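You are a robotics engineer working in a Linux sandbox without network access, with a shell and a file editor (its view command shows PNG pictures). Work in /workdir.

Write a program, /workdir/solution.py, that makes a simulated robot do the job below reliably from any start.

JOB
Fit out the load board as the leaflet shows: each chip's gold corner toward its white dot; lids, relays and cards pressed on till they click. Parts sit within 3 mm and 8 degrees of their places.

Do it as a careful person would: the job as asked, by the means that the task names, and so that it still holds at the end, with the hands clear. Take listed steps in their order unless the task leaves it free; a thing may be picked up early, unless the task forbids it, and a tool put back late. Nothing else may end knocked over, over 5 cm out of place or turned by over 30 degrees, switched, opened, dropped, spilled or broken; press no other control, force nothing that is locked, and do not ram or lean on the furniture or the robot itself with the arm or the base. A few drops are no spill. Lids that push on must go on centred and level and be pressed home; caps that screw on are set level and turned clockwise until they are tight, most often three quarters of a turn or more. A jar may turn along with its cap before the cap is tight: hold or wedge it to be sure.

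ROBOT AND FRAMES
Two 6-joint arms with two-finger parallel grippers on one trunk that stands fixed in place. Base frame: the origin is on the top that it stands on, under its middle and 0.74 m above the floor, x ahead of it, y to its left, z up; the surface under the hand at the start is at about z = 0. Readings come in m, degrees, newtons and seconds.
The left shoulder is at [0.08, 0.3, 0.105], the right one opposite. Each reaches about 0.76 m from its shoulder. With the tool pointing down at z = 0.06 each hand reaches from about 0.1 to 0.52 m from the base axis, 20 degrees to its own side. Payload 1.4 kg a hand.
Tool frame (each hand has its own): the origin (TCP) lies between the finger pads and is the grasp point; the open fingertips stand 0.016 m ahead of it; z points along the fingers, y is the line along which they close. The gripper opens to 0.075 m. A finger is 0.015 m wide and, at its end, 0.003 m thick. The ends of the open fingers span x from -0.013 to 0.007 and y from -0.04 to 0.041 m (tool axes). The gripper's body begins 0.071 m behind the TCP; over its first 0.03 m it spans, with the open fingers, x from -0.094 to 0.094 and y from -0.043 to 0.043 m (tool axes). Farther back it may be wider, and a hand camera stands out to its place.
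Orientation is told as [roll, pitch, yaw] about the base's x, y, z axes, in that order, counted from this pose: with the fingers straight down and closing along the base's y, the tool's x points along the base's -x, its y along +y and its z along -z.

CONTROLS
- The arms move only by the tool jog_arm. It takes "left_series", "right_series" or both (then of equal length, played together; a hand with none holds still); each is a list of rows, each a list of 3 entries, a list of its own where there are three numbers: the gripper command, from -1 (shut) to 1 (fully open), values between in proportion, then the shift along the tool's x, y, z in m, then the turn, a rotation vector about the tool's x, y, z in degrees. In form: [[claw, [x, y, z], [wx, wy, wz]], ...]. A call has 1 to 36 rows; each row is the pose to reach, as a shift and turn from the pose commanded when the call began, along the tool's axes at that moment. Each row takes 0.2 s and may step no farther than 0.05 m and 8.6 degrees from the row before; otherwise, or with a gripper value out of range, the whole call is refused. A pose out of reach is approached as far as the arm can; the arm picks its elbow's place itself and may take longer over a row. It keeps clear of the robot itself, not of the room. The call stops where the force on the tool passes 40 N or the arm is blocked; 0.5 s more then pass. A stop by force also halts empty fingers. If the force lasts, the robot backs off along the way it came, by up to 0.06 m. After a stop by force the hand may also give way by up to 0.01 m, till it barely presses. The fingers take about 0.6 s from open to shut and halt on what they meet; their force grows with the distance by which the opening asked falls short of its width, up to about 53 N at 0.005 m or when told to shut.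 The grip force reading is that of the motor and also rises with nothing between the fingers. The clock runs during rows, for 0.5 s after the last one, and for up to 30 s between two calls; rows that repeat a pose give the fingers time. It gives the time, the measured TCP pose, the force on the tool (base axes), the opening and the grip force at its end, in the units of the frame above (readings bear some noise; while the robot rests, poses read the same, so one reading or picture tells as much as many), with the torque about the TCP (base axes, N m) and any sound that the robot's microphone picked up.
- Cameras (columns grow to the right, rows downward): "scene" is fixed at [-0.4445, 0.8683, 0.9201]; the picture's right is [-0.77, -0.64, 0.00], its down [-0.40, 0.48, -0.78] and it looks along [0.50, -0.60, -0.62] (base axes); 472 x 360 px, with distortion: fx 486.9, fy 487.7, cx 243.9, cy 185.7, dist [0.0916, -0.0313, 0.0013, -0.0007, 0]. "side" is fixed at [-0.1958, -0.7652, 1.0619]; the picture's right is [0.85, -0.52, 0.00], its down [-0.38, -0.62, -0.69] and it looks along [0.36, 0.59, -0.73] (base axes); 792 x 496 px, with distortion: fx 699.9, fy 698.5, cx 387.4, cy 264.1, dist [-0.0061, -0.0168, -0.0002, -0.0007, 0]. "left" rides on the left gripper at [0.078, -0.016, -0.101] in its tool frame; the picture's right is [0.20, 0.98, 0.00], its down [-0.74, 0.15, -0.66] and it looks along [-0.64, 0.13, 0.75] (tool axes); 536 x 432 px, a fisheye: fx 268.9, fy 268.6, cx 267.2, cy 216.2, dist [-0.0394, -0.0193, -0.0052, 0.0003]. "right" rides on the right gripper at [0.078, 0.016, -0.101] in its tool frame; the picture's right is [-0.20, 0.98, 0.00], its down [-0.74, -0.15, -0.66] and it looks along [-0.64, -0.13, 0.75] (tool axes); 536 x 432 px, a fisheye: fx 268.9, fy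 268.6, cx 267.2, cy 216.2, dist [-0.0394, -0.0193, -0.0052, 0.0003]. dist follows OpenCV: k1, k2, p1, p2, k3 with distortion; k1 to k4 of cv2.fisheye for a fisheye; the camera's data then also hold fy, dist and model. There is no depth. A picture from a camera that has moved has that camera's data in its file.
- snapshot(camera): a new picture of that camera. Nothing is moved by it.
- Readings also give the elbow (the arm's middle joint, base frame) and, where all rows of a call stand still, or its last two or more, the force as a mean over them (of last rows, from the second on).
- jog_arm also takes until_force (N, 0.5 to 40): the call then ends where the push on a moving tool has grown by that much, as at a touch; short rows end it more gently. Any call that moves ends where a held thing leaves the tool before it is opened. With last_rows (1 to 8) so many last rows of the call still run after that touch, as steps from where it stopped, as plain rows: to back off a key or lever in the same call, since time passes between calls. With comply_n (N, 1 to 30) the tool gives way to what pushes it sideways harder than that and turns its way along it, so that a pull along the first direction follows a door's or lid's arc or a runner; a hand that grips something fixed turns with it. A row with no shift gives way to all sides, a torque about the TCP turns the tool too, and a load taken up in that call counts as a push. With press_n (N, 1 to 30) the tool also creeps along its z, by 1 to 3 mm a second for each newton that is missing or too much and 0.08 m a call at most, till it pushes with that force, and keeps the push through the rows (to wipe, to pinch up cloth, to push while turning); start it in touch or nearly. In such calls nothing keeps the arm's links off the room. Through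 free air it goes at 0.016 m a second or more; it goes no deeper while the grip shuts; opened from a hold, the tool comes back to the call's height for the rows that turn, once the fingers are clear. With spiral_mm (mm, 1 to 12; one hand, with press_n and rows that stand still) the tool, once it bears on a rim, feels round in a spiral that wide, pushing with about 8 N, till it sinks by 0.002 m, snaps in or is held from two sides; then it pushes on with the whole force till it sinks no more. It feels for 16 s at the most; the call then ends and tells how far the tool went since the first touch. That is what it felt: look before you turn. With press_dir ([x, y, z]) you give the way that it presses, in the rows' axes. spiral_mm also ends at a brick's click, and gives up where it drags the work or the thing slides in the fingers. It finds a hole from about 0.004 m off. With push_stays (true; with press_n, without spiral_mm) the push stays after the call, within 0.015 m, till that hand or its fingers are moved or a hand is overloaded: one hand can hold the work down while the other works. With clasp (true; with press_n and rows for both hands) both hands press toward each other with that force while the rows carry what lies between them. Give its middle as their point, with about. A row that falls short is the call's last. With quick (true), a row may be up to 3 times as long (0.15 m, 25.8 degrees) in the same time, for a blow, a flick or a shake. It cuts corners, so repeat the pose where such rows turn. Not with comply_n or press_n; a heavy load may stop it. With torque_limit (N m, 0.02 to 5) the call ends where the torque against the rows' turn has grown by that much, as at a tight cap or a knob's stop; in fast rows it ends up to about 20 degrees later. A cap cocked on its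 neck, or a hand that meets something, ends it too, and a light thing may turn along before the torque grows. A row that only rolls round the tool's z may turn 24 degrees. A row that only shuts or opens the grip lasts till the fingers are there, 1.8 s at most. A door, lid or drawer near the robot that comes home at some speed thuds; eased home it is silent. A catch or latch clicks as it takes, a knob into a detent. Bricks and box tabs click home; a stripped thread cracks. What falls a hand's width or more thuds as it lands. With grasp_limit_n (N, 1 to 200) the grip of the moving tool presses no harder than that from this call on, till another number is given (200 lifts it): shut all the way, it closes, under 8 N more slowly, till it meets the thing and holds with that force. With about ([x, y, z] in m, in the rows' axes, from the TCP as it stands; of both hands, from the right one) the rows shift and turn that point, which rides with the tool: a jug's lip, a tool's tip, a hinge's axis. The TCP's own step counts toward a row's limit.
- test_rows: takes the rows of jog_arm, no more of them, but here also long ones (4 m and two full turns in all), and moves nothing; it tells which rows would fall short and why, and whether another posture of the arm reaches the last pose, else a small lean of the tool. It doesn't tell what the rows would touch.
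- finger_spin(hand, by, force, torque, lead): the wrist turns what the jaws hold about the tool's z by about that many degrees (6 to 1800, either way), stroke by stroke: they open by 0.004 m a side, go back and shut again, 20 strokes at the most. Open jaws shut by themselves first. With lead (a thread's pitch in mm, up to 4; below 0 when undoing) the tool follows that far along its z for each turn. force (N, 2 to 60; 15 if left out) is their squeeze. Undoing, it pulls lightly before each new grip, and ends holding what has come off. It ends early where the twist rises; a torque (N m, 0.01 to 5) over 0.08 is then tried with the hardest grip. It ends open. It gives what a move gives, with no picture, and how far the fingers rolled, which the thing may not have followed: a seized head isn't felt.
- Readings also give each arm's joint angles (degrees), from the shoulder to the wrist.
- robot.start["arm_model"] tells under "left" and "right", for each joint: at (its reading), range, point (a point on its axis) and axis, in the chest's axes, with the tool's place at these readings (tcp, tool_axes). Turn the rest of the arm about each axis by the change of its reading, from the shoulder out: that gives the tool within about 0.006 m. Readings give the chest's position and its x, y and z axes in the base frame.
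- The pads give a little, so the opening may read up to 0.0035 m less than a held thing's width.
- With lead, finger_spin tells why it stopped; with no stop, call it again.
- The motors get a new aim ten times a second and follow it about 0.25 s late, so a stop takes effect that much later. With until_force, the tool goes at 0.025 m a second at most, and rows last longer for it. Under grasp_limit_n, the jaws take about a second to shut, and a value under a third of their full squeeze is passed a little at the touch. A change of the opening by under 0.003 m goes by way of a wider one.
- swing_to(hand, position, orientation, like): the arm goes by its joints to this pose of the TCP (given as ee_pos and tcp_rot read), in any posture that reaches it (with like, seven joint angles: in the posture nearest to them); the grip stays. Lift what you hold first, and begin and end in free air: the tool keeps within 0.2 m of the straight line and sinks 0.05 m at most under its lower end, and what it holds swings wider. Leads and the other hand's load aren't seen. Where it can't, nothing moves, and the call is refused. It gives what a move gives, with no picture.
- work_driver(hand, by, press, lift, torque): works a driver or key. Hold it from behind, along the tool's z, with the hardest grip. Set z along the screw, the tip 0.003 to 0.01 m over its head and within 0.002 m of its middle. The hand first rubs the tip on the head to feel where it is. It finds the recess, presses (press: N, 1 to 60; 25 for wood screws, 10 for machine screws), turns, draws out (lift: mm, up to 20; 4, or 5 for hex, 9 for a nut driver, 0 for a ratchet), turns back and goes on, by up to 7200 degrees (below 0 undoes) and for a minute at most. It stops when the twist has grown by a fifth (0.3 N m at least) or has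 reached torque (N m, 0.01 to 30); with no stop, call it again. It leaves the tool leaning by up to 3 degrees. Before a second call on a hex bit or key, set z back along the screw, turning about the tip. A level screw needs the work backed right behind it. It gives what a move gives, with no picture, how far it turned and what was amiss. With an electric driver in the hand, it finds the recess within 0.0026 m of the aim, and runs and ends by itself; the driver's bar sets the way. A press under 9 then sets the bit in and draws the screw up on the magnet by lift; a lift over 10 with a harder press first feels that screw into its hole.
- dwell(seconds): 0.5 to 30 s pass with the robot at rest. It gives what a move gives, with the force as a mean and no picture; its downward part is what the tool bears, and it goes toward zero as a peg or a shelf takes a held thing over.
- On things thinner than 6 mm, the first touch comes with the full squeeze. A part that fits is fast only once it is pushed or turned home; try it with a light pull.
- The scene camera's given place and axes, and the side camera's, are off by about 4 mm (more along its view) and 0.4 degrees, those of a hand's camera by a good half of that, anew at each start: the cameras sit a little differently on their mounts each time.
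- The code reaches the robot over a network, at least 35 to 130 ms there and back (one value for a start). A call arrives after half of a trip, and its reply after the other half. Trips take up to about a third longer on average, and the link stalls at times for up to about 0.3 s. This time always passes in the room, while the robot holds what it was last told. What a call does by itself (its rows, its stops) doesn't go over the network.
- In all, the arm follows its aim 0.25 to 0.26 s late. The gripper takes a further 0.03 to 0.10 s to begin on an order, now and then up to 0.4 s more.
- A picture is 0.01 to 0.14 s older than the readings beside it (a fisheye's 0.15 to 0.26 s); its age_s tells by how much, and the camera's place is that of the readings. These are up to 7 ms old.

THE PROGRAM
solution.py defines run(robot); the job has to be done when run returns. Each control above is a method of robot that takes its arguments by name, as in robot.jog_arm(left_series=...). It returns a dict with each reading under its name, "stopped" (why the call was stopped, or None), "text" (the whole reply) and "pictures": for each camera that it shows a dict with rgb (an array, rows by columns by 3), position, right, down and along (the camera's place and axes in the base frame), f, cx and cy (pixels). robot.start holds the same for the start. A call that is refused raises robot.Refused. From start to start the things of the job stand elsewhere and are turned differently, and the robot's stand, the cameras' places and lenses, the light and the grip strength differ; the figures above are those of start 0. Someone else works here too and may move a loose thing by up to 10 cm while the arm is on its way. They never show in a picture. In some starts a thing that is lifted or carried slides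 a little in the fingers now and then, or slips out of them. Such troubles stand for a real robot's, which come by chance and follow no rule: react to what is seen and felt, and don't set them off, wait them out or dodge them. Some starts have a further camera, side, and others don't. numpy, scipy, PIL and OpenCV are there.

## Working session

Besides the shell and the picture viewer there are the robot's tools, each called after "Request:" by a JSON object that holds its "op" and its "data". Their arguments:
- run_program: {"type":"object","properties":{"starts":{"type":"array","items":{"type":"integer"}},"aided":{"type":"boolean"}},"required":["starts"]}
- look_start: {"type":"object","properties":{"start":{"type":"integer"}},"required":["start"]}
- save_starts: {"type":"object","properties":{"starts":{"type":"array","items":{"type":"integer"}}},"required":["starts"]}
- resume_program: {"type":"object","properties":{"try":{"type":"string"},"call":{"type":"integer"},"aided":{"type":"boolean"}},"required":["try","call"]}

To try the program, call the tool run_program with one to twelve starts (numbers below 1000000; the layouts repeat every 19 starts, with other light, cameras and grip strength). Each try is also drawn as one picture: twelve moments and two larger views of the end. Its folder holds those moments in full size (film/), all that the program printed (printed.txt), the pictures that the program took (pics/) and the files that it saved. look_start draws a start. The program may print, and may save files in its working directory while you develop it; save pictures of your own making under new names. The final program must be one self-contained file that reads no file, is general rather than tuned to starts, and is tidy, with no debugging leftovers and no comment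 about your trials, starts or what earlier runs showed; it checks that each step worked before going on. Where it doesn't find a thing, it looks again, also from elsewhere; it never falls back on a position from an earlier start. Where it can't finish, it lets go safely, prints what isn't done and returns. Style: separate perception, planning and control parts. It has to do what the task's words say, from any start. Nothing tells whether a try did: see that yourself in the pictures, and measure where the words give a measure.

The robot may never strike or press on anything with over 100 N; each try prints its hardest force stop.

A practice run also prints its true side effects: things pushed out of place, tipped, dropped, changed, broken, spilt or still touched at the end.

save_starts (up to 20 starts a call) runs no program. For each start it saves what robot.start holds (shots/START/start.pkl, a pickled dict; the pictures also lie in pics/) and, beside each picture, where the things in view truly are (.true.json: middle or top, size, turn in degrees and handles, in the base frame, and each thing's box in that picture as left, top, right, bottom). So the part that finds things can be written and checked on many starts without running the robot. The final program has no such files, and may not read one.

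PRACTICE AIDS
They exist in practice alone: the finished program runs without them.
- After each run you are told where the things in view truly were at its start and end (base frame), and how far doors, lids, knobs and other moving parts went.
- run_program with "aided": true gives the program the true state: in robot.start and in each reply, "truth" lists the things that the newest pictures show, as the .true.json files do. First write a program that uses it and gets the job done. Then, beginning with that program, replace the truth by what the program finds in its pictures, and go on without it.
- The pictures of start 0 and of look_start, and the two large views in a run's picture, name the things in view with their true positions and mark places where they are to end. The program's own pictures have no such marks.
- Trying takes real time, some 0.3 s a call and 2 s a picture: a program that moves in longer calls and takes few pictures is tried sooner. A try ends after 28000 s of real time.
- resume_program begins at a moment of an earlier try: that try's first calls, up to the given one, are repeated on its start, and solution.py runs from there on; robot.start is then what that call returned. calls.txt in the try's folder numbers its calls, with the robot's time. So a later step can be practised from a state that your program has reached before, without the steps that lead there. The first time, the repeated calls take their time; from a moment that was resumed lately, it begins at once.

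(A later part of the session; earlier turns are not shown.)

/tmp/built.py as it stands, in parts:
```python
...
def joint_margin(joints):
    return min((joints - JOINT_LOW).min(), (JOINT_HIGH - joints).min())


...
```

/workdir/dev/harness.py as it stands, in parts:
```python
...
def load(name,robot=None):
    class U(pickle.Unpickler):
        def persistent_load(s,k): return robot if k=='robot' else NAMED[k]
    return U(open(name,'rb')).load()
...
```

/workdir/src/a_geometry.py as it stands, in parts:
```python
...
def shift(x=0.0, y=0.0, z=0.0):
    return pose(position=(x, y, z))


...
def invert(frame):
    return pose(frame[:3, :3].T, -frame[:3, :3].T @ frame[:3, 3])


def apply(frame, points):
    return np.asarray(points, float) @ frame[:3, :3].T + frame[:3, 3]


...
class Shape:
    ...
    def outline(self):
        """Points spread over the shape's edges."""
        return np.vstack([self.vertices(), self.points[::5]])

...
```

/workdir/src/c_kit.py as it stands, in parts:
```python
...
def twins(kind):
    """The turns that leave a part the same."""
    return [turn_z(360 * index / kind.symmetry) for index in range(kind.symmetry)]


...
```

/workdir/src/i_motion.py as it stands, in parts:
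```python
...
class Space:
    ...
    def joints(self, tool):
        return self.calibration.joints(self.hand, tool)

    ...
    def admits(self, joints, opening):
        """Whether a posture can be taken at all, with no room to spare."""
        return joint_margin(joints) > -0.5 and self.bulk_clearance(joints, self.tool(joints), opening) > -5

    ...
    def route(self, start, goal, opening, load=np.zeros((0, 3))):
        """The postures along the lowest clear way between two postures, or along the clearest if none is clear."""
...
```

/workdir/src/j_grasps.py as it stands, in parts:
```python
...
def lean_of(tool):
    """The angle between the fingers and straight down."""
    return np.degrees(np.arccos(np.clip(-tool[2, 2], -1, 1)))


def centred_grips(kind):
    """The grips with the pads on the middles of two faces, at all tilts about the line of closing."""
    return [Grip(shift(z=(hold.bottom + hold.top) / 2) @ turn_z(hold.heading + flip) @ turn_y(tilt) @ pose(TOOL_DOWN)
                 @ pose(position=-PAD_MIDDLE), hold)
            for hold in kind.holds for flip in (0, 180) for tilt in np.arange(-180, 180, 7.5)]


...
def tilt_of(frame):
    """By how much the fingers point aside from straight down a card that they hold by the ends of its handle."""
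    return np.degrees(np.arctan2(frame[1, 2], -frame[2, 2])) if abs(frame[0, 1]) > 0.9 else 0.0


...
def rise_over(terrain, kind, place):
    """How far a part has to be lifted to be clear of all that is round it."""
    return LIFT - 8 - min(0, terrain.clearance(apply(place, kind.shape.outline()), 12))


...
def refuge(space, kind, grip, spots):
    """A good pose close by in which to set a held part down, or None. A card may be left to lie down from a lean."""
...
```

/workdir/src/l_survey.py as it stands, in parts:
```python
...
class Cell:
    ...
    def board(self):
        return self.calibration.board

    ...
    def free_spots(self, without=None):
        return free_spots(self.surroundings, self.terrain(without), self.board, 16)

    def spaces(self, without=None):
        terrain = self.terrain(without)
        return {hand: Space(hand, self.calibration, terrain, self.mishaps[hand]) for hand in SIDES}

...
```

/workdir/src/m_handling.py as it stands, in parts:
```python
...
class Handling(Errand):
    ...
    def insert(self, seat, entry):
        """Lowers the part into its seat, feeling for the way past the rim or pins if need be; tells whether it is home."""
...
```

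```bash
cd /workdir; cat src/i_motion.py src/h_terrain.py; cat dev/harness.py
```

```text
from h_terrain import *


# ======================================================================================================================
# Planning: collision checks and ways through free air
# ======================================================================================================================

FINGER_LEVELS = np.array([16, 13, 10, 6, 2, -4, -12, -20, -30, -40, -50, -60, -70.0])
FINGER_BACKS = np.interp(-FINGER_LEVELS, (-16, -11.7, 25, 55, 70), (-8.5, -10.5, -42, -92, -94))
FINGER_THICKNESSES = np.interp(-FINGER_LEVELS, (-16, 12, 49, 70), (3, 7.6, 23, 26))
FINGER_SKIN = np.array([(x, y, z) for z, back, thickness in zip(FINGER_LEVELS, FINGER_BACKS, FINGER_THICKNESSES)
                        for x in np.linspace(back, 6.5, 6 if z > 0 else 9) for y in (0.8, thickness)])
BODY_SKIN = np.vstack([lattice(np.linspace(-94, 8, 7), np.linspace(-43, 43, 6), (-71, -100)),
                       lattice((-76, -44, -12), (-32, 0, 32), (-125, -150))])
CAMERA_AXES = np.array([(-0.2, 0.98, 0), (-0.74, -0.15, -0.66), (-0.64, -0.13, 0.75)])
CAMERA_SKIN = np.vstack([(78, 16, -101) + lattice((-18, 0, 18), (-18, 0, 18), (0, -30)) @ CAMERA_AXES,
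                         lattice((25, 50), (-5, 25), (-120,))])
CAMERA_BALLS, CAMERA_RADIUS = np.array([(84, 20.6, -131.6), (80, 17, -108)]), 17.0
BALL = unit(np.vstack([np.eye(3), -np.eye(3), lattice((-1, 1), (-1, 1), (-1, 1))]))

TRAVEL_HEIGHT = 38.0

# The room that the robot keeps free round its own parts.
ARM_FOOT, LINK_RADIUS = np.array([38.0, 108, 58]), 48.5
POST_AXIS, POST_RADIUS, POST_FOOT_RADIUS = np.array([(36.0, 0, 10), (-113, 0, 400)]), 26.0, 40.0


def finger_skin(opening):
    return np.vstack([finger_points(FINGER_SKIN, side, opening) for side in (-1, 1)])


def arm_skin(hand, joints):
    """Points on the wrist's motors and the forearm."""
    _, elbow, forearm_end, wrist = arm_points(hand, joints)
    outward = (turn_z(joints[0]) @ turn_y(sum(joints[1:4]) - 180))[:3, 0]
    middles = np.array([wrist, wrist + 55 * outward, forearm_end, (forearm_end + elbow) / 2])
    return (middles[:, None] + 42 * BALL).reshape(-1, 3)


def distance_to_segment(points, start, end):
    share = np.clip((points - start) @ (end - start) / np.sum((end - start) ** 2), 0, 1)
    return norm(points - start - share[:, None] * (end - start))


def robot_clearance(hand, joints, points):
    """How far points that ride with the tool, the camera and the forearm keep from the rest of the robot."""
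    tool, chain = forward_kinematics(hand, joints), arm_points(hand, joints)
    balls = apply(tool, np.vstack([points, CAMERA_BALLS * (1, -SIDES[hand], 1)]))
    radii = np.r_[np.zeros(len(points)), CAMERA_RADIUS, CAMERA_RADIUS]
    base, other = arm_base(hand), arm_base(hand) * (1, -1, 1)
    gaps = [distance_to_segment(balls, *chain[:2]) - radii - LINK_RADIUS]
    gaps += [(abs(balls - middle * (1, 1, 0)) - ARM_FOOT).max(1) - radii for middle in (base, other)]
    balls, radii = np.vstack([balls, chain[1:], chain[1:3].mean(0)]), np.r_[radii, [36] * 4]
    gaps += [distance_to_segment(balls, *POST_AXIS) - radii - POST_RADIUS,
             distance_to_segment(balls, other * (1, 1, 0), other * (1, 1, 4)) - radii - LINK_RADIUS - 12,
             np.hypot(np.maximum(0, norm(balls[:, :2]) - POST_FOOT_RADIUS),
                      np.maximum(0, balls[:, 2] - POST_FOOT_HEIGHT)) - radii - 15]
    return min(gap.min() for gap in gaps)


class Space:
    """Tells where one hand may go."""

    def __init__(self, hand, calibration, terrain, mishaps):
        self.hand, self.calibration, self.terrain, self.mishaps = hand, calibration, terrain, mishaps

    def bad_luck(self, tool):
        """An extra cost for poses near those at which something went wrong."""
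        return sum(2.0 for other in self.mishaps if norm(tool[:3, 3] - other[:3, 3]) < 20 and angle_between(tool, other) < 10)

    def joints(self, tool):
        return self.calibration.joints(self.hand, tool)

    def tool(self, joints):
        return self.calibration.tool(self.hand, joints)

    def bulk_clearance(self, joints, tool, opening):
        """The room left round everything but the fingers' ends."""
        fingers = finger_skin(opening)
        bulk = np.vstack([BODY_SKIN, CAMERA_SKIN * (1, -SIDES[self.hand], 1), fingers[fingers[:, 2] < -25]])
        return min(self.terrain.clearance(apply(tool, bulk), 5) - 3,
                   self.terrain.clearance(arm_skin(self.hand, joints), 12) - 3,
                   robot_clearance(self.hand, joints, np.vstack([BODY_SKIN, fingers])) - 5)

    def admits(self, joints, opening):
        """Whether a posture can be taken at all, with no room to spare."""
        return joint_margin(joints) > -0.5 and self.bulk_clearance(joints, self.tool(joints), opening) > -5

    def travel_clearance(self, joints, opening, load):
        tool = self.tool(joints)
        ends = apply(tool, np.vstack([finger_skin(opening), load]))
        return min(self.bulk_clearance(joints, tool, opening) - 5, self.terrain.clearance(ends, 12) - 12,
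                   ends[:, 2].min() - TRAVEL_HEIGHT)

    def raised(self, joints, height, radius=np.inf):
        """A posture like this one with the TCP that high, and the wrist no farther out than the radius."""
        tool = forward_kinematics(self.hand, joints)
        outward = turn_z(joints[0])[:3, 0]
        excess = max(0, (arm_points(self.hand, joints)[3] - arm_base(self.hand)) @ outward - radius)
        for pull in np.arange(excess, excess + 200, 10):
            higher = inverse_kinematics(self.hand, shift(z=max(0, height - tool[2, 3])) @ pose(position=-pull * outward) @ tool)
            if higher[2] > JOINT_LOW[2] + 6:
                break
        return np.clip(higher, JOINT_LOW, JOINT_HIGH)

    def route(self, start, goal, opening, load=np.zeros((0, 3))):
        """The postures along the lowest clear way between two postures, or along the clearest if none is clear."""
        slack = [min(0, self.travel_clearance(joints, opening, load)) for joints in (start, goal)]
        ends = [forward_kinematics(self.hand, joints)[:3, 3] for joints in (start, goal)]
        best, best_clearance = None, -np.inf
        for height, radius in [(0, np.inf), *lattice((85, 105, 130, 160, 200), (np.inf, 330, 250))]:
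            corners = [start, self.raised(start, height, radius), self.raised(goal, height, radius), goal]
            way = postures_between(self.hand, corners)
            clearance = np.inf
            for joints in way:
                spot = forward_kinematics(self.hand, joints)[:3, 3]
                allowance = min([0] + [room - 1 for room, end in zip(slack, ends) if norm((spot - end)[:2]) < 14])
                clearance = min(clearance, self.travel_clearance(joints, opening, load) - allowance)
                if clearance <= best_clearance:
                    break
            if clearance > best_clearance:
                best, best_clearance = way, clearance
            if clearance >= 0:
                break
        return best, best_clearance


def postures_between(hand, corners, step=22.0, turn=6.5):
    """Straight runs of the joints from corner to corner, cut into small steps."""
    way = []
    for start, end in zip(corners, corners[1:]):
        tools = [forward_kinematics(hand, start + share * (end - start)) for share in np.linspace(0, 1, 7)]
        length = max(max(norm(a[:3, 3] - b[:3, 3]) / step, angle_between(a, b) / turn) for a, b in zip(tools, tools[1:]))
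        way += [start + share * (end - start) for share in np.linspace(0, 1, int(np.ceil(6 * length - 1e-3)) + 1)[1:]]
    return way or [corners[-1]]


def parked_joints(hand):
    return np.array([55.0 * SIDES[hand], -5, 103, 60, 0, 0])


def viewpoints(hand):
    """Postures from which a hand's camera overlooks the table."""
    for swing, (shoulder, elbow, pitch), roll, spin in itertools.product(
            range(-100, 101, 20), ((-18, 107, 80), (-15, 92, 78), (2, 92, 80), (5, 76, 76), (22, 72, 78)),
            (-20, 0, 20), (-75, -35, 0, 35, 75)):
        yield np.array([swing, shoulder, elbow, pitch, roll, spin], float)
from g_finder import *


# ======================================================================================================================
# Perception: what is in the way
# ======================================================================================================================

HULL_LEVELS = np.array([2.0, 8, 15, 24, 34, 46, 60, 75])
UNKNOWN_HEIGHT = 85.0
LEAFLET_SLOPE = 1.9
BASE_PLATE, POST_FOOT_HEIGHT = (50, 114), 46.0


def silhouette(view, things, grow):
    """A mask of the pixels that the given things cover."""
    mask = np.zeros(view.zones.shape, np.uint8)
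    for shape, place in things:
        for corners in shape.corners:
            around = np.vstack([corners, (corners[:, None] + corners[None, ::3]).reshape(-1, 3) / 2])
            pixels = view.project(apply(place, around))
            if (norm(pixels - view.centre) < IMAGE_CIRCLE).any():
                cv2.fillConvexPoly(mask, cv2.convexHull(pixels.round().astype(np.int32)), 1)
    return cv2.dilate(mask, np.ones((2 * grow + 1,) * 2, np.uint8))


def leaflet_heights(paper):
    """Each leaflet leans back from its foot, the straight front edge of a large patch of paper."""
    heights = np.zeros(paper.shape)
    rows, columns = np.indices(paper.shape)
    count, labels = cv2.connectedComponents(cv2.morphologyEx(paper.astype(np.uint8), cv2.MORPH_OPEN, np.ones((9, 9))))
    for patch in (labels == label for label in range(1, count)):
        across = np.flatnonzero(patch.any(0))
        front = patch.argmax(0)[across]
        if len(across) > 30:
            slope = np.clip(np.median(front[25:] - front[:-25]) / 25, -0.4, 0.4)
            offset = np.median(front - slope * across)
            foot = across[abs(front - offset - slope * across) < 3]
            depth = rows - offset - slope * columns
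            along = columns + slope * depth
            within = (along > foot.min(initial=999) - 1.5) & (along < foot.max(initial=0) + 1.5)
            heights = np.maximum(heights, within * LEAFLET_SLOPE * MAP_STEP * (depth + 1))
    return heights


class Surroundings:
    """Carves out the room over the table: a point seen against the bare table is free."""

    def __init__(self):
        self.free = np.zeros((len(HULL_LEVELS), *MAP_CELLS.shape[:2]), np.float32)
        self.taken, self.seen = np.zeros_like(self.free), np.zeros(MAP_CELLS.shape[:2], bool)

    def add(self, view, known):
        table = likeness(view, "table", cv2.GaussianBlur(view.rgb, (0, 0), 0.8)) > 0.5
        verdict = np.select([view.zones > 0, table, silhouette(view, known, 3) == 0], [0, 1, 2], 3).astype(np.uint8)
        distances = norm(MAP_CELLS - view.eye)
        near = distances < 620
        weights = (400 / distances[near]) ** 2
        for level, height in reversed(list(enumerate(HULL_LEVELS))):
            seen = lookup(verdict, view.project(MAP_CELLS[near] + (0, 0, height)), cv2.INTER_NEAREST)
            self.free[level][near] += weights * (seen == 1)
            self.taken[level][near] += weights * (seen == 2)
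        self.seen[near] |= seen > 0

    def bare(self):
        """The cells that are known to be bare table."""
        return self.free[0] > self.taken[0]

    def open_area(self):
        """The cells with a fair share of bare table round them."""
        return cv2.blur(self.bare().astype(np.float32), (21, 21)) > 0.2

    def heights(self, board):
        blocked = (self.taken > 4.0 * self.free) | ~self.seen
        heights = np.where(blocked.all(0), UNKNOWN_HEIGHT, np.r_[0, HULL_LEVELS[1:]][blocked.argmin(0)])
        heights *= cv2.morphologyEx(blocked[0].astype(np.uint8), cv2.MORPH_OPEN, np.ones((2, 2), np.uint8))
        rows, columns = np.nonzero(cv2.erode(self.bare().astype(np.uint8), np.ones((5, 5), np.uint8)))
        on_table = np.zeros(heights.shape, bool)
        on_table[max(0, rows.min() - 1):, max(0, columns.min() - 1):columns.max() + 2] = True
        for hand in SIDES:
            heights[(abs(MAP_CELLS - arm_base(hand))[..., :2] < BASE_PLATE).all(-1)] = 0
        by_post = norm(MAP_CELLS) < 75
        heights[by_post] = np.minimum(heights[by_post], POST_FOOT_HEIGHT)
        behind = MAP_CELLS[..., 0] - board[0, 3]
        paper = (self.taken[0] > self.free[0]) & on_table & (behind > 150) & (behind < 370)
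        return np.maximum(heights * on_table, leaflet_heights(paper))


def assumed_heights():
    """A cautious guess at the surroundings, before they have been seen."""
    return np.maximum(70.0, LEAFLET_SLOPE * (MAP_CELLS[..., 0] - 430))


class Terrain:
    """The height of everything on the table, in cells of a millimetre."""

    def __init__(self, heights, things):
        size = np.array(heights.shape[::-1]) * MAP_STEP
        self.origin = MAP_CELLS[0, 0, :2] - (MAP_STEP - 1) / 2
        self.maps = {0: cv2.resize((4 * heights).astype(np.int16), tuple(size), interpolation=cv2.INTER_NEAREST)}
        solids = [apply(place, corners) for shape, place in things for corners in shape.corners]
        drawn = np.zeros_like(self.maps[0])
        for corners in sorted(solids, key=lambda corners: corners[:, 2].max()):
            outline = cv2.convexHull((8 * (corners[:, :2] - self.origin)[:, ::-1]).round().astype(np.int32))
            cv2.fillConvexPoly(drawn, outline, int(4 * corners[:, 2].max()), shift=3)
        np.maximum(self.maps[0], drawn, out=self.maps[0])

    def height(self, points, margin=0):
        """The greatest height within a margin of each point."""
        if margin not in self.maps:
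            self.maps[margin] = cv2.dilate(self.maps[0], np.ones((2 * margin + 1,) * 2, np.uint8))
        cells = np.clip((points[..., :2] - self.origin + 0.5).astype(int), 0, np.array(self.maps[0].shape) - 1)
        return self.maps[margin][cells[..., 0], cells[..., 1]] / 4

    def clearance(self, points, margin):
        return (points[..., 2] - self.height(points, margin)).min(-1)


def free_spots(surroundings, terrain, board, count):
    """Spots of bare table with room round them, spread out from the board."""
    bare = cv2.erode(surroundings.bare().astype(np.uint8), np.ones((19, 19), np.uint8))
    spots = MAP_CELLS[::3, ::3][bare[::3, ::3] > 0]
    spots = spots[(terrain.height(spots, 42) < 3) & (terrain.height(spots, 80) < 50) & (spots[:, 0] > 90)]
    spots = spots[np.min([norm((spots - arm_base(hand))[:, :2]) for hand in SIDES], 0) > 170]
    chosen = []
    for spot in spots[np.argsort(norm(spots - board[:3, 3]))]:
        if len(chosen) < count and all(norm(spot - other) > 70 for other in chosen):
            chosen.append(spot)
    return chosen
import os;os.environ['OMP_NUM_THREADS']=os.environ['OPENBLAS_NUM_THREADS']='1'
import sys,time,pickle,io,copyreg,glob;sys.path[:0]=['/workdir/src','/workdir/dev']
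import importlib,builtins;builtins.NCALL=0
TOP=importlib.import_module(sorted(os.path.basename(f)[:-3] for f in glob.glob('/workdir/src/*.py'))[-1]);globals().update({k:v for k,v in vars(TOP).items() if not k.startswith('__')})
np.set_printoptions(precision=2,suppress=True,linewidth=170)
NAMED={**{'K'+k.name:k for k in KINDS},**{'S'+k.name:k.shape for k in KINDS},**{'T'+s.name:s for s in STEPS},'board':BOARD,'tray':TRAY}
IDS={id(v):k for k,v in NAMED.items()}
class Proxy:
    def __init__(s,robot): s.r=robot;s.start=robot.start;s.Refused=robot.Refused;s.n=0;s.last=robot.start;s.truth=[];s.time=robot.start['time']
    def __getattr__(s,name):
        f=getattr(s.r,name)
        def g(**k):
            s.n+=1;s.last=f(**k);s.time=s.last.get('time',s.time)
            r=s.last
            if name!='snapshot':
                h=k.get('hand') or ('left' if 'left_series' in k else 'right')
                tx=[l for l in r['text'].split('\n') if not l.startswith(('left_','right_','chest','time')) and 'joints allow' not in l]
                with open('trace.txt','a') as o: print(s.n,s.time,name[:3],h[0],len(k.get(h+'_series',[])),{a:b for a,b in k.items() if 'series' not in a and name=='jog_arm'} or '',r[h+'_joint angles'],'P',[round(1000*x) for x in r[h+'_ee_pos']],'F',r[h+'_wrist_force'],'M',r[h+'_moment'],'w',round(1000*r[h+'_width'],1),*[t[:150] for t in tx],file=o)
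            else:
                with open('trace.txt','a') as o: print(s.n,'snap',[l for l in r['text'].split('\n') if 'heard' in l] or '',file=o)
            builtins.NCALL=s.n
            if 'truth' in s.last and name=='snapshot': s.truth=s.last['truth']
            return s.last
        return g
def _mkview(d):
    v=View.__new__(View);v.__dict__.update(d);v.rgb=cv2.imread(v.rgb) if isinstance(v.rgb,str) else cv2.imdecode(v.rgb,1);v.locate(v.tool,invert(v.tool)@v.camera);return v
class P(pickle.Pickler):
    def persistent_id(s,o): return 'robot' if isinstance(o,Proxy) else IDS.get(id(o))
    def reducer_override(s,o):
        if isinstance(o,View):
            import hashlib;d=dict(o.__dict__);n='/workdir/ck/views/'+hashlib.md5(o.rgb.tobytes()).hexdigest()+'.png'
            if not os.path.exists(n): cv2.imwrite(n,o.rgb)
            d['rgb']=n;d['zones']=None;return _mkview,(d,)
        if isinstance(o,Surroundings):
            import zlib;return _mksu,(zlib.compress(pickle.dumps(o.__dict__),1),)
        return NotImplemented
def _mksu(b):
    import zlib;o=Surroundings.__new__(Surroundings);o.__dict__.update(pickle.loads(zlib.decompress(b)));return o
def dump(o,name):
    with open(name,'wb') as f: P(f).dump(o)
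def load(name,robot=None):
    class U(pickle.Unpickler):
        def persistent_load(s,k): return robot if k=='robot' else NAMED[k]
    return U(open(name,'rb')).load()
def checkpoint(job,tag,step=None):
    robot=job.cell.arms['left'].robot;run=os.path.basename(os.getcwd())
    if step is not None:
        nm={'chip':'set-up chip','red card':'red plug-in card','yellow card':'yellow plug-in card'}.get(step.kind.name,step.kind.name);c=apply(job.cell.board@step.seat,step.kind.shape.middle())
        ts=[t for t in robot.truth if t['name']==nm]
        if ts: t=min(ts,key=lambda t:norm(np.array(t['centre'])*1000-c));log(' TRUTH',(np.array(t['centre'])*1000-c).round(),t['yaw'],t['tilt'],t.get('foot_top_z'))
    os.makedirs('/workdir/ck/views',exist_ok=True);job.calls=robot.n;dump(job,f'/workdir/ck/{run}_{tag}@{robot.time}.pkl');log(f'CK {tag} call {robot.n} t {robot.time} cpu {time.process_time():.0f}')
def restore(robot):
    st=robot.start
    if st['time']<1: return None
    s=os.getcwd().split('start')[-1];fs=sorted(glob.glob(f'/workdir/ck/*_start{s}_*@*.pkl'))[::-1]
    d=[abs(float(f.split('@')[1][:-4])-st['time']) for f in fs];f=fs[int(np.argmin(d))]
    log('restored',os.path.basename(f),round(min(d),2));return load(f,robot)
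def dev_run(robot,hook=None):
    robot=Proxy(robot);job=restore(robot)
    if job is None: job=Job(robot)
    elif isinstance(job,Survey): s=job;job=Job.__new__(Job);job.survey=s;job.cell=s.cell;s.decoys=[];s.cell.felt=[];s.cell.mishaps={h:[] for h in SIDES};job.calls={'0':52,'1':54,'9':53,'4':43}[os.getcwd().split('start')[-1]];[setattr(p,'detours',0) for p in s.cell.loose]
    robot.n=getattr(job,'calls',0)
    if hook: return hook(job,robot)
    job.work();job.finish()
def log(*a):
    with open('log.txt','a') as f: print(*[round(x,2) if isinstance(x,float) else x for x in a],'#%d'%NCALL,file=f)
def show(name,view,*things,z=2.0,box=500,at=None):
    """overlay picture; things = (shape,pose,others,held)"""
    c=view.project(apply(things[0][1],things[0][0].middle()) if at is None else at)
    A=np.array([[z,0,box/2-z*c[0]],[0,z,box/2-z*c[1]]]);im=cv2.warpAffine(view.rgb[:,:,::-1].copy(),A,(box,box),flags=cv2.INTER_CUBIC);im=(255*(im/255.)**.7).astype(np.uint8)
    for S,T,others,held in things:
        pts=visible_edges(view,S,T,others,held)
        if len(pts[0])>3:
            e=find_edges(view,T,pts,2)
            for q,r in zip(e.pixels,abs(e.offsets).min(1)): cv2.circle(im,tuple(np.round((A@[*q,1])*8).astype(int)),6,((255,255,0) if held else (0,255,0)) if r<.7 else (0,0,255),-1,cv2.LINE_AA,3)
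    im=np.ascontiguousarray(im);cv2.putText(im,name,(5,18),0,.55,(0,255,255));show.n+=1;cv2.imwrite('s%03d_%s.jpg'%(show.n,name.replace(' ','_')),im,[1,88])
show.n=0
import builtins;builtins.log=log;builtins.checkpoint=checkpoint;builtins.show=show;builtins.tw=lambda T:tw(T)
def tw(T): return to_twist(T)/TWIST_UNITS
def keep(name,o):
    os.makedirs('/workdir/ck/keep',exist_ok=True);dump(o,f'/workdir/ck/keep/{os.path.basename(os.getcwd())}_{NCALL:04d}_{name}.pkl')
def truth(robot,kind):
    nm={'chip':'set-up chip','red card':'red plug-in card','yellow card':'yellow plug-in card'}.get(kind.name,kind.name)
    return [([round(1000*x) for x in t['centre']],t['yaw'],t['tilt']) for t in robot.truth if t['name']==nm]
builtins.keep=keep;builtins.truth=truth
```

```bash
cd /workdir; cat src/c_kit.py; cat src/b_robot.py
```

```text
from b_robot import *


# ======================================================================================================================
# The kit and the leaflet's steps
# ======================================================================================================================
# The board's frame lies in the middle of its top, x away from the robot. A part's frame lies in the middle of its
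# underside and is parallel to the board's when the part is seated.

BOARD_SIZE, BASE_SIZE = np.array([123.5, 249.5]), np.array([133.3, 261.0])
BOARD_TOP, TRAY_TOP = 14.3, 14.0
SITE_X, SITES_Y, PIN_Y, PIN_TOP = -26.0, (44.0, -44.0), 22.0, 30.0
SOCKET_X, SOCKETS_Y, SOCKET_TOP = 40.0, (57.0, 19.0, -19.0, -57.0), 8.3
SLOTS_Y, SLOT_TOP, SLOT_SIDE = (108.0, -108.0), 11.5, 5.95
HANDLE_MIDDLE = 41.7
TRAY_SLOTS = ((74, 42), (74, -42))
TRAY_HOLES = ((26, 60), (26, -60))
TRAY_POCKETS = ((-72, 60), (-72, 20), (-72, -20), (-72, -60))
TRAY_PEDESTALS, PEDESTAL_TOP = ((-18, 24), (-18, -24)), 22.0


def board_shape():
    shape = Shape(3.0)
    shape.solid(0, 0, *BOARD_SIZE, -3.6, 0)
    shape.rectangle(0, 0, 0, *BOARD_SIZE)
    shape.solid(0, 0, *BASE_SIZE, -BOARD_TOP, -3.6)
    shape.rectangle(0, 0, -3.6, *BASE_SIZE)
    for y in SITES_Y:
        shape.rectangle(SITE_X, y, 0, 22.1, 22.1)
        shape.rectangle(SITE_X, y, 0, 44.6, 58.8, drawn=True)
        shape.circle(SITE_X - 28, y + 25.1, 0, 3.1)
        for side in (-1, 1):
            shape.rod(SITE_X, y + side * PIN_Y, 2.5, 0, PIN_TOP)
    for y in SOCKETS_Y:
        shape.box(SOCKET_X, y, 17.95, 22.8, 0, SOCKET_TOP)
        shape.rectangle(SOCKET_X, y, SOCKET_TOP, 8.6, 14.85)
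    for y in SLOTS_Y:
        shape.box(0, y, 67.7, 2 * SLOT_SIDE, 0, SLOT_TOP)
        shape.rectangle(0, y, SLOT_TOP, 56.7, 3.0)
    return shape


def tray_shape():
    shape = Shape(3.5)
    shape.box(0, 0, 183.6, 163.6, 0, TRAY_TOP)
    for x, y in TRAY_SLOTS:
        shape.rectangle(x, y, TRAY_TOP, 2.6, 58)
    for x, y in TRAY_HOLES:
        shape.circle(x, y, TRAY_TOP, 9.7)
    for x, y in TRAY_POCKETS:
        shape.rectangle(x, y, TRAY_TOP, 9.5, 15.5)
    for x, y in TRAY_PEDESTALS:
        shape.solid(x, y, 16, 16, TRAY_TOP, PEDESTAL_TOP - 0.5)
    return shape


def with_pin_holes(shape, top):
    for side in (-1, 1):
        shape.circle(0, side * PIN_Y, top, 2.8)
    return shape


def block_shape():
    shape = Shape(1.8)
    shape.box(0, 0, 41.75, 55.9, 0.15, 9.8)
    shape.box(0, 0, 19.75, 19.75, 9.8, 16.55)
    return with_pin_holes(shape, 9.8)


def nest_shape():
    shape, (wide, long, top, floor, pocket, mouth, channel) = Shape(1.8), (20.93, 27.93, 12.8, 3.66, 13.95, 15.74, 10.92)
    shape.solid(0, 0, 2 * wide, 2 * long, 0.3, floor)
    shape.rectangle(0, 0, 0.3, 2 * wide, 2 * long)
    shape.rectangle(0, 0, floor, 21.5, 21.5)
    for side in (-1, 1):
        shape.solid(0, side * (long + pocket + 1) / 2, 2 * wide, long - pocket - 1, 0.3, top)
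        rim, foot = ([(wide, channel), (inner, channel), (inner, inner), (-inner, inner), (-inner, channel), (-wide, channel)]
                     for inner in (mouth, pocket))
        shape.loop([(x, side * y, top) for x, y in [(wide, long), *rim, (-wide, long)]])
        for start, end in zip(foot, foot[1:]):
            shape.line((start[0], side * start[1], floor), (end[0], side * end[1], floor))
        shape.line((side * wide, -channel, floor), (side * wide, channel, floor))
        for end in (-1, 1):
            shape.solid(end * (pocket + wide) / 2, side * (channel + long) / 2, wide - pocket, long - channel, 0.3, top)
            shape.line((end * wide, side * long, 0.3), (end * wide, side * long, top))
            shape.line((end * wide, side * channel, floor), (end * wide, side * channel, top))
    return with_pin_holes(shape, top)


def chip_shape():
    shape = Shape(1.5)
    for size, bottom, top, edge in ((26.9, 0, 1.5, 0), (25.55, 1.5, 5, 5)):
        shape.solid(0, 0, size, size, bottom, top)
        shape.rectangle(0, 0, edge, size, size)
    shape.rectangle(4.0, -1.4, 5, 8.5, 19.4)
    shape.line((-1.05, 12.7, 5), (-12.7, 1.05, 5))
    return shape


def lid_shape():
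    shape = Shape(1.8)
    shape.box(0, 0, 41.8, 56.0, 0.3, 8.7)
    shape.circle(0, 0, 8.7, 9.33)
    return with_pin_holes(shape, 8.7)


def sink_shape():
    shape = Shape(1.5)
    shape.cylinder(0, 0, 16.05, 11.9, 28)
    shape.rod(0, 0, 8.5, 0, 11.9)
    return shape


def relay_shape():
    shape = Shape(1.5)
    shape.box(0, 0, 15.6, 20.6, 8.4, 29.8)
    shape.solid(0, 0, 7.6, 13.6, 0, 8.4)
    shape.rectangle(0, 0, 0.2, 7.6, 13.6)
    return shape


def card_shape():
    shape = Shape(1.8)
    shape.box(0, 0, 55.9, 10.5, 36.35, 47)
    shape.box(0, 0, 56, 1.6, 0, 36.35)
    for x, y in lattice((-12.1, 12.1), (-1.5, 1.5)):
        shape.box(x, y, 12.8, 1.35, 16.8, 28)
        rim = np.vstack([lattice((-1, 1), [0], (-0.7, 0, 0.7)), lattice(np.linspace(-0.7, 0.7, 5), [0], (-1, 1))])
        shape.inlay(rim * (8.0, 0, 7.4) + (x, 0.55 * y, 22.4), rim * (5.0, 0, 4.0) + (x, 1.47 * y, 22.4))
    return shape


def finger_shape():
    """The outlines of the open fingers, in the tool frame."""
    shape = Shape(3.0)
    for side in (-1, 1):
        for ends in ((TIP_INNER, TIP_OUTER), (TIP_OUTER, KNUCKLE), (KNUCKLE, FINGER_SHOULDER), (TIP_BACK, FINGER_BACK),
                     (TIP_INNER, FINGER_FRONT)):
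            shape.line(*finger_points(ends, side, FULL_OPENING))
    return shape


BOARD, TRAY, FINGERS = board_shape(), tray_shape(), finger_shape()

# A way to hold a part: the jaws close along its y turned by heading, on two faces of that width and length that reach
# from bottom to top. Of two ways, the one with the lower cost is preferred.
Hold = namedtuple("Hold", "heading width length bottom top cost")

# symmetry: how many turns about z leave the part the same. lies: the ways it may lie on the table, likeliest first.
# homes: its places on the tray. entry: the height over the board at which it meets its seat's rim or pins.
# bore: the radius of a hole through its middle.
Kind = namedtuple("Kind", "name colour shape symmetry lies homes holds entry clicks bore", defaults=(0.0,))
Step = namedtuple("Step", "name kind seat base")

UPRIGHT, OVERTURNED, ON_SIDE, ON_END = np.eye(4), turn_x(180), turn_y(90), turn_x(90)
ROUND = 12


def plate(name, colour, shape, top, clicks):
    return Kind(name, colour, shape, 2, (UPRIGHT, OVERTURNED, ON_SIDE, ON_END), (),
                (Hold(0, 56, 42, 0, top, 0.0), Hold(90, 42, 56, 0, top, 0.2)), PIN_TOP, clicks)


def relay(colour):
    return Kind(colour + " relay", colour, relay_shape(), 2, (UPRIGHT, ON_SIDE, ON_END, OVERTURNED),
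                tuple(shift(x, y, 6) for x, y in TRAY_POCKETS),
                (Hold(0, 21, 16, 8, 30, 0.0), Hold(90, 16, 21, 8, 30, 0.0)), SOCKET_TOP, True)


def card(colour):
    return Kind(colour + " card", colour + " or brass", card_shape(), 2, (turn_x(82.3), OVERTURNED, ON_SIDE),
                tuple(shift(x, y, 4.5) @ turn_z(90) for x, y in TRAY_SLOTS),
                (Hold(90, 56, 10.5, 36.4, 47, 0.0), Hold(0, 10.5, 56, 36.4, 47, 4.0)), SLOT_TOP, True)


BLOCK = plate("contact block", "tan", block_shape(), 10, False)
NEST = plate("chip nest", "blue", nest_shape(), 13, False)._replace(holds=(Hold(0, 56, 42, 0, 13, 0.0),))
LID = plate("socket lid", "black", lid_shape(), 9, True)._replace(bore=9.3)
CHIP = Kind("chip", "black or gold", chip_shape(), 1, (UPRIGHT, OVERTURNED),
            tuple(shift(x, y, PEDESTAL_TOP) @ turn_z(heading) for x, y in TRAY_PEDESTALS for heading in (0, 90, 180, 270)),
            (Hold(0, 27, 27, -2.5, 5, 0.0), Hold(90, 27, 27, -2.5, 5, 0.0)), 23.0, False)
SINK = Kind("heat sink", "white", sink_shape(), ROUND, (UPRIGHT, OVERTURNED, ON_SIDE),
            tuple(shift(x, y, 4) for x, y in TRAY_HOLES),
            tuple(Hold(heading, 32, 8, 12, 28, 0.0) for heading in range(0, 180, 30)), 32.0, False)
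ORANGE_RELAY, WHITE_RELAY = relay("orange"), relay("white")
CARDS = (card("red"), card("yellow"))


def leaflet_steps():
    """The steps in the leaflet's order; a step's base is the step that it builds on."""
    steps, below = [], (None, None)
    for kind, height in ((BLOCK, 0.0), (NEST, 10.0), (CHIP, 16.8), (LID, 23.0), (SINK, 22.0)):
        names = [f"{kind.name} on site {number}" for number in (1, 2)]
        steps += [Step(name, kind, shift(SITE_X, y, height), base) for name, y, base in zip(names, SITES_Y, below)]
        below = names
    for number, (kind, y) in enumerate(zip((ORANGE_RELAY, WHITE_RELAY, ORANGE_RELAY, ORANGE_RELAY), SOCKETS_Y), 1):
        steps.append(Step(f"{kind.name} in K{number}", kind, shift(SOCKET_X, y, 0.3), None))
    for number, (kind, y) in enumerate(zip(CARDS, SLOTS_Y), 1):
        steps.append(Step(f"{kind.name} in J{number}", kind, shift(0, y, 1.5), None))
    return steps


STEPS = leaflet_steps()
KINDS = list({step.kind.name: step.kind for step in STEPS}.values())


def is_small(kind):
    return kind.shape.radius() < 28


def twins(kind):
    """The turns that leave a part the same."""
    return [turn_z(360 * index / kind.symmetry) for index in range(kind.symmetry)]


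def resting(kind, turn, x, y, floor=0.0):
    """The pose of a part that lies turned in this way with its middle over a spot."""
    place = turn @ pose(position=-kind.shape.middle())
    return shift(x, y, floor + 0.15 - apply(place, kind.shape.vertices())[:, 2].min()) @ place
from a_geometry import *


# ======================================================================================================================
# The robot's build
# ======================================================================================================================

SIDES = {"left": 1, "right": -1}
SHOULDER_OUT, UPPER_ARM, FOREARM, FOREARM_BEND, WRIST_LINK = 20.0, 264.0, 252.2, 13.76, 74.0
WRIST_TO_TCP = np.array([44.0, 0.0, 166.4])
JOINT_LOW = np.array([-135.0, -80.0, 22.0, -87.0, -86.0, -116.0])
JOINT_HIGH = np.array([135.0, 112.0, 172.0, 87.0, 86.0, 116.0])
FULL_OPENING = 75.0
PAD_MIDDLE = np.array([-2.5, 0, 10.0])

# A finger's corners in the tool frame, with y counted outward from its pad.
TIP_INNER, TIP_OUTER, TIP_BACK = (5.4, 0.0, 15.6), (5.3, 2.7, 15.9), (-9.8, -0.16, 11.7)
KNUCKLE, FINGER_SHOULDER, FINGER_BACK = (5.47, 7.52, -11.98), (5.57, 22.91, -49.03), (-41.82, 1.52, -25.24)
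FINGER_FRONT = (6.07, 3.01, -53.6)
FINGER_PIECES = (
    np.array([TIP_INNER, TIP_OUTER, (-8.5, 0, 15), (-8.5, 2.7, 15), KNUCKLE, (5.7, 1, -12), (-31, 1, -12)]),
    np.array([KNUCKLE, (5.7, 1, -12), (-31, 1, -12), FINGER_SHOULDER, (5.6, 25, -64), (6, 2.5, -64), (-70, 2.5, -57)]),
)


def arm_base(hand):
    return np.array([60.0, 300.0 * SIDES[hand], 105.0])


def arm_points(hand, joints):
    """Shoulder, elbow, the forearm's end and the wrist, for joints (swing, shoulder, elbow, pitch, roll, spin)."""
    swing, shoulder, elbow, pitch = joints[:4]
    leans = np.array([90, shoulder, shoulder + elbow - FOREARM_BEND, shoulder + elbow + pitch])
    lengths = np.array([SHOULDER_OUT, UPPER_ARM, FOREARM, WRIST_LINK])
    out, up = np.cumsum(lengths * sin(leans)), np.cumsum(lengths * cos(leans))
    return arm_base(hand) + np.c_[out * cos(swing), out * sin(swing), up]


def forward_kinematics(hand, joints):
    wrist = turn_z(joints[0]) @ turn_y(sum(joints[1:4]) - 180) @ turn_x(joints[4]) @ turn_z(joints[5])
    rotation = wrist[:3, :3] @ TOOL_DOWN
    return pose(rotation, arm_points(hand, joints)[3] + rotation @ WRIST_TO_TCP)


def inverse_kinematics(hand, tool):
    """The joints that give a tool pose, or those of the stretched arm if it is too far."""
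    wrist = tool[:3, 3] - tool[:3, :3] @ WRIST_TO_TCP - arm_base(hand)
    swing = np.degrees(np.arctan2(wrist[1], wrist[0]))
    local = turn_z(-swing)[:3, :3] @ tool[:3, :3] @ TOOL_DOWN
    lean, roll, spin = np.degrees([np.arctan2(local[0, 2], local[2, 2]), np.arcsin(np.clip(-local[1, 2], -1, 1)),
                                   np.arctan2(local[1, 0], local[1, 1])])
    out, up = norm(wrist[:2]) - SHOULDER_OUT + WRIST_LINK * sin(lean), wrist[2] + WRIST_LINK * cos(lean)
    bend = np.degrees(np.arccos(np.clip(
        (out ** 2 + up ** 2 - UPPER_ARM ** 2 - FOREARM ** 2) / (2 * UPPER_ARM * FOREARM), -1, 1)))
    shoulder = np.degrees(np.arctan2(out, up) - np.arctan2(FOREARM * sin(bend), UPPER_ARM + FOREARM * cos(bend)))
    elbow = bend + FOREARM_BEND
    return np.array([swing, shoulder, elbow, lean + 180 - shoulder - elbow, roll, spin])


def joint_margin(joints):
    return min((joints - JOINT_LOW).min(), (JOINT_HIGH - joints).min())


def joint_twists(hand, joints):
    """What a degree of each joint does to the tool, as columns of twists in the world's axes."""
    swung = turn_z(joints[0])
    leant = swung @ turn_y(sum(joints[1:4]) - 180)
    axes = np.array([swung[:3, 2], *[swung[:3, 1]] * 3, leant[:3, 0], (leant @ turn_x(joints[4]))[:3, 2]])
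    pivots = np.vstack([arm_base(hand), arm_points(hand, joints)[[0, 1, 2, 3, 3]]])
    return np.radians(np.c_[np.cross(pivots, axes), axes].T)


def finger_points(corners, side, opening):
    return (np.asarray(corners, float) + (0, opening / 2, 0)) * (1, side, 1)
```

```bash
cd /workdir; grep -n -B6 -A3 "no clear way" runs/028_start*/log.txt | cut -c1-230 | head -120
```

```text
runs/028_start21/log.txt-484-  board fit 0.85 351 #621
runs/028_start21/log.txt-485-  board [ 0.65  0.72 -0.57  0.2  -0.16  0.08] #621
runs/028_start21/log.txt-486-  in [-0.05 -0.6  12.9 ] 10.0 [2.5, 3.9, 9.1] #622
runs/028_start21/log.txt-487-  pushed [-0.64 -0.26 12.26] [1.5, 3.0, 14.1] #623
runs/028_start21/log.txt-488-  spiral [ 0.32 -2.86 13.94] [-2.1, -1.2, 0.3] #626
runs/028_start21/log.txt-489-TROUBLE Stopped('the part does not go in') [([290, -17, 48], 90.0, 7)] #628
runs/028_start21/log.txt:490:TROUBLE again Stopped('no clear way') #630
runs/028_start21/log.txt:491:TROUBLE again Stopped('no clear way') #632
runs/028_start21/log.txt-492-red card in J1 at [291. -21.  52.] left 1.1 ('final', 15, 15, 56, 72) #636
runs/028_start21/log.txt-493- inspect 1.61 [ -3.79 -12.89  14.81   2.63 176.83 -27.47] #640
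runs/028_start21/log.txt-494-red card in J1 at [294.  -2.  21.] left 4.4 DRAG [-47.5   82.27   0.  ] #640
--
runs/028_start24/log.txt-425-  now [-2.06  0.63 14.4 ] 0.55 #498
runs/028_start24/log.txt-426-  now [-1.92  1.22 14.36] 0.48 #499
runs/028_start24/log.txt-427-  in [-1.63  2.37 14.03] 10.0 [1.2, -1.6, 15.9] #500
runs/028_start24/log.txt-428-  pushed [-1.99  3.55 13.8 ] [0.4, -0.8, 18.8] #501
runs/028_start24/log.txt-429-  spiral [-3.36  9.39  3.42] [-2.9, 0.4, -1.1] #504
runs/028_start24/log.txt-430-TROUBLE Stopped('the part does not go in') [([288, 383, 48], -89.0, 8)] #506
runs/028_start24/log.txt:431:TROUBLE again Stopped('no clear way') #508
runs/028_start24/log.txt:432:TROUBLE again Stopped('no clear way') #510
runs/028_start24/log.txt-433-red card in J1 at [293. 385.  53.] left 1.2 ('final', 8, 8, 56, 72) #514
runs/028_start24/log.txt-434- inspect 2.45 [ -9.61 -18.99 -28.73   1.81 116.67 133.59] #517
runs/028_start24/log.txt-435-red card in J1 at [283. 389.   4.] left 2.5 DRAG [-95.   0.   0.] #517
--
runs/028_start24/log.txt-515-   press [293.72 391.2   75.83] [1.6, 1.3, 22.8] False #630
runs/028_start24/log.txt-516-   press [292.58 390.63  74.78] [1.4, 1.2, 25.7] False #631
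runs/028_start24/log.txt-517-   press [291.83 390.21  72.91] [1.3, 0.8, 28.9] False #632
runs/028_start24/log.txt-518-   press [291.45 390.26  71.86] [3.3, 1.1, 33.0] False #633
runs/028_start24/log.txt-519-  spiral [-0.05 -3.87  4.65] [2.4, 2.0, 1.3] #636
runs/028_start24/log.txt-520-TROUBLE Stopped('the part does not go in') [([289, 386, 57], 90.0, 177)] #638
runs/028_start24/log.txt:521:TROUBLE again Stopped('no clear way') #640
runs/028_start24/log.txt:522:TROUBLE again Stopped('no clear way') #642
runs/028_start24/log.txt-523-red card in J1 at [294. 385.  45.] left 0.9 ('final', 7, 8, 56, 72) #646
runs/028_start24/log.txt-524- inspect 1.98 [   0.02   -4.77   48.22   -0.79 -179.59    0.96] #649
runs/028_start24/log.txt-525-NO PLAN [array([293.92, 390.42,  46.08])] #649
--
runs/028_start32/log.txt-360-  board fit 0.76 383 #832
runs/028_start32/log.txt-361-  board [ 0.3   1.76 -2.94 -1.24  0.14 -0.1 ] #832
runs/028_start32/log.txt-362-  loosened [-2.45 -5.34  0.74] 55.5 6.3 #834
runs/028_start32/log.txt-363-  swung [-2.38 -2.35  2.92] 55.5 6.1 #835
runs/028_start32/log.txt-364-  held 1.83 0 [ 2.78 -0.02 -1.44  0.03 -8.51 -0.04] #839
runs/028_start32/log.txt-365-  tilt -8.51 [-0.02  4.53 45.18] true [([286, -197, 61], -90.0, 6)] #839
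runs/028_start32/log.txt:366:TROUBLE Stopped('no clear way') [([286, -197, 61], -90.0, 6)] #839
runs/028_start32/log.txt-367-  held 1.52 0 [-0.54 -0.13  1.04  0.08 -0.72  0.1 ] #843
runs/028_start32/log.txt-368- set down [-1.31  1.03  0.83  0.02  0.04 -0.38] [-1.31  0.02  1.32] #845
runs/028_start32/log.txt-369-red card in J1 at [399. -56.  16.] right 2.4 ('final', 35, 15, 56, 72) #848
--
runs/028_start32/log.txt-393-  board fit 0.6 267 #879
runs/028_start32/log.txt-394-  board None #879
runs/028_start32/log.txt-395-  loosened [-1.95 -6.48  0.95] 55.7 5.3 #881
runs/028_start32/log.txt-396-  swung [-0.55  4.46  2.72] 55.7 6.4 #882
runs/028_start32/log.txt-397-  held 1.79 0 [  3.59   0.     5.22   0.03 -31.99  -0.01] #886
runs/028_start32/log.txt-398-  tilt -31.99 [ 0.    4.17 54.96] true [([290, -173, 75], -113.0, 88)] #886
runs/028_start32/log.txt:399:TROUBLE Stopped('no clear way') [([290, -173, 75], -113.0, 88)] #886
runs/028_start32/log.txt-400-  held 1.49 0 [-0.29  0.   -0.13  0.01 -0.04 -0.01] #890
runs/028_start32/log.txt-401- set down [-1.38 -4.45 -2.42 -0.42 -0.09 -0.47] [-1.38 -1.01 -4.97] #892
runs/028_start32/log.txt-402-red card in J1 at [398. -57.  16.] right 2.9 ('final', 35, 15, 56, 72) #895
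--
runs/028_start33/log.txt-484-  now [ 0.52  1.17 12.91] 0.24 #563
runs/028_start33/log.txt-485-  now [ 0.19  0.24 13.05] 0.23 #564
runs/028_start33/log.txt-486-  in [ 0.6   0.27 12.11] 10.0 [1.3, 1.6, 10.4] #565
runs/028_start33/log.txt-487-  pushed [ 0.34  0.4  11.6 ] [0.9, 1.6, 12.8] #566
runs/028_start33/log.txt-488-  spiral [ 1.1  -1.68 13.14] [-0.1, 1.0, 1.9] #569
runs/028_start33/log.txt-489-TROUBLE Stopped('the part does not go in') [([289, 482, 49], 90.0, 8)] #571
runs/028_start33/log.txt:490:TROUBLE again Stopped('no clear way') #573
runs/028_start33/log.txt:491:TROUBLE again Stopped('no clear way') #575
runs/028_start33/log.txt-492-red card in J1 at [278. 480.  52.] left 2.6 ('final', 14, 15, 56, 72) #579
runs/028_start33/log.txt-493- inspect 1.35 [  4.71 -14.35  20.24  15.6    1.19  -0.27] #582
runs/028_start33/log.txt-494-TROUBLE Lost('the red card is not where it was seen') [([288, 562, 4], 91.0, 82)] #582
--
runs/028_start36/log.txt-420-  board fit 0.81 332 #599
runs/028_start36/log.txt-421-  board [-0.31  0.23  0.15 -0.26 -0.05  0.05] #599
runs/028_start36/log.txt-422-  in [ 0.8  -0.43 11.51] 10.0 [0.6, 1.0, 8.9] #600
runs/028_start36/log.txt-423-  pushed [ 0.7  -0.44 11.11] [2.0, 2.4, 13.5] #601
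runs/028_start36/log.txt-424-  spiral [ 1.52 -2.29 12.53] [1.3, 0.7, 0.5] #604
runs/028_start36/log.txt-425-TROUBLE Stopped('the part does not go in') [([290, 482, 48], 91.0, 8)] #606
runs/028_start36/log.txt:426:TROUBLE again Stopped('no clear way') #608
runs/028_start36/log.txt:427:TROUBLE again Stopped('no clear way') #610
runs/028_start36/log.txt-428-red card in J1 at [292. 483.  52.] left 1.1 ('final', 14, 15, 56, 72) #614
runs/028_start36/log.txt-429- inspect 1.13 [-38.88 -32.15  31.94 -33.11  89.03  -9.4 ] #617
runs/028_start36/log.txt-430-TROUBLE Lost('the red card is not where it was seen') [([301, 559, 4], 101.0, 82)] #617
```

```bash
cd /workdir; ls ck | grep 028_start21; cat > dev/r1.py <<'F'
import sys;sys.path.insert(0,'/workdir/dev')
from harness import *
builtins.log=lambda *a:None
for name,hand in (('028_start21_13','left'),('028_start24_13','left'),('028_start33_13','left'),('028_start36_13','left'),('028_start32_13','right')):
    job=load(sorted(glob.glob(f'/workdir/ck/{name}@*'))[0]);cell=job.cell
    part=[p for p in cell.loose if p.kind is CARDS[0]][0]
    sp=cell.spaces(part)[hand]
    grips=[g for g in centred_grips(CARDS[0]) if g.hold.width==56 and abs(tilt_of(g.frame))<9 and g.frame[2,2]<0]
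    spots=cell.free_spots(part)
    for g in grips:
        t=time.time();pl=refuge(sp,CARDS[0],g,spots)
        print(name,round(tilt_of(g.frame)),None if pl is None else (pl[:3,3].round(),round(lean_of(pl@g.frame))),len(spots),round(time.time()-t,1))
        if pl is not None:
            seat=cell.board@STEPS[14].seat
            rise=rise_over(sp.terrain,CARDS[0],pl)
            for tw_ in twins(CARDS[0]):
                j0=sp.joints(shift(z=30)@seat@tw_@g.frame)
                if joint_margin(j0)<0: continue
                j1=sp.joints(shift(z=rise)@pl@g.frame)
                way,c=sp.route(j0,j1,56,apply(invert(g.frame),CARDS[0].shape.outline()));print('   route',round(c,1),sp.admits(j1,56))
F
python dev/r1.py
```

```text
028_start21_0@171.2.pkl
028_start21_10@782.3.pkl
028_start21_11@814.0.pkl
028_start21_12@843.2.pkl
028_start21_13@875.7.pkl
028_start21_14@1777.6.pkl
028_start21_14@2746.4.pkl
028_start21_15@1885.8.pkl
028_start21_1@211.5.pkl
028_start21_2@254.9.pkl
028_start21_3@329.0.pkl
028_start21_4@358.1.pkl
028_start21_5@393.7.pkl
028_start21_6@466.1.pkl
028_start21_7@679.9.pkl
028_start21_8@721.4.pkl
028_start21_9@746.3.pkl
028_start21_survey@105.1.pkl
028_start21_13 7 None 16 0.1
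028_start21_13 0 (array([ 160., -146.,    1.]), 50) 16 0.1
   route 1.0 True
028_start21_13 -7 (array([ 400., -182.,    1.]), 42) 16 0.1
028_start21_13 -7 (array([ 178., -128.,    1.]), 42) 16 0.1
   route 1.0 True
028_start21_13 0 (array([159.,   3.,   1.]), 50) 16 0.1
   route 1.0 True
028_start21_13 7 None 16 0.1
028_start24_13 7 None 16 0.1
028_start24_13 0 (array([425., 351.,   1.]), 50) 16 0.1
   route 1.0 True
   route 1.0 True
028_start24_13 -7 (array([412., 382.,   1.]), 42) 16 0.1
   route 1.0 True
   route 1.0 True
028_start24_13 -7 (array([329., 447.,   1.]), 42) 16 0.1
   route 1.0 True
   route 1.0 True
028_start24_13 0 (array([329., 447.,   1.]), 50) 16 0.1
   route 1.0 True
   route 1.0 True
028_start24_13 7 None 16 0.1
028_start33_13 7 None 16 0.1
028_start33_13 0 (array([400., 454.,   1.]), 50) 16 0.1
   route 1.0 True
028_start33_13 -7 (array([413., 353.,   1.]), 42) 16 0.1
   route 1.0 True
   route 1.0 True
028_start33_13 -7 (array([400., 358.,   1.]), 42) 16 0.1
   route 1.0 True
028_start33_13 0 (array([293., 543.,   1.]), 50) 16 0.1
   route 1.0 True
028_start33_13 7 None 16 0.1
028_start36_13 7 None 16 0.1
028_start36_13 0 (array([310., 556.,   1.]), 50) 16 0.1
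   route 1.0 True
028_start36_13 -7 (array([430., 292.,   1.]), 42) 16 0.1
   route 1.0 True
028_start36_13 -7 (array([305., 543.,   1.]), 42) 16 0.1
   route 1.0 True
028_start36_13 0 (array([377., 543.,   1.]), 50) 16 0.1
   route 1.0 True
028_start36_13 7 None 16 0.1
028_start32_13 7 None 16 0.1
028_start32_13 0 (array([400., -38.,   1.]), 50) 16 0.1
   route 1.0 True
028_start32_13 -7 (array([400., -38.,   1.]), 42) 16 0.1
028_start32_13 -7 (array([400., -38.,   1.]), 42) 16 0.1
   route 0.6 True
028_start32_13 0 (array([310., 100.,   1.]), 50) 16 0.1
   route 1.0 True
028_start32_13 7 None 16 0.1
```

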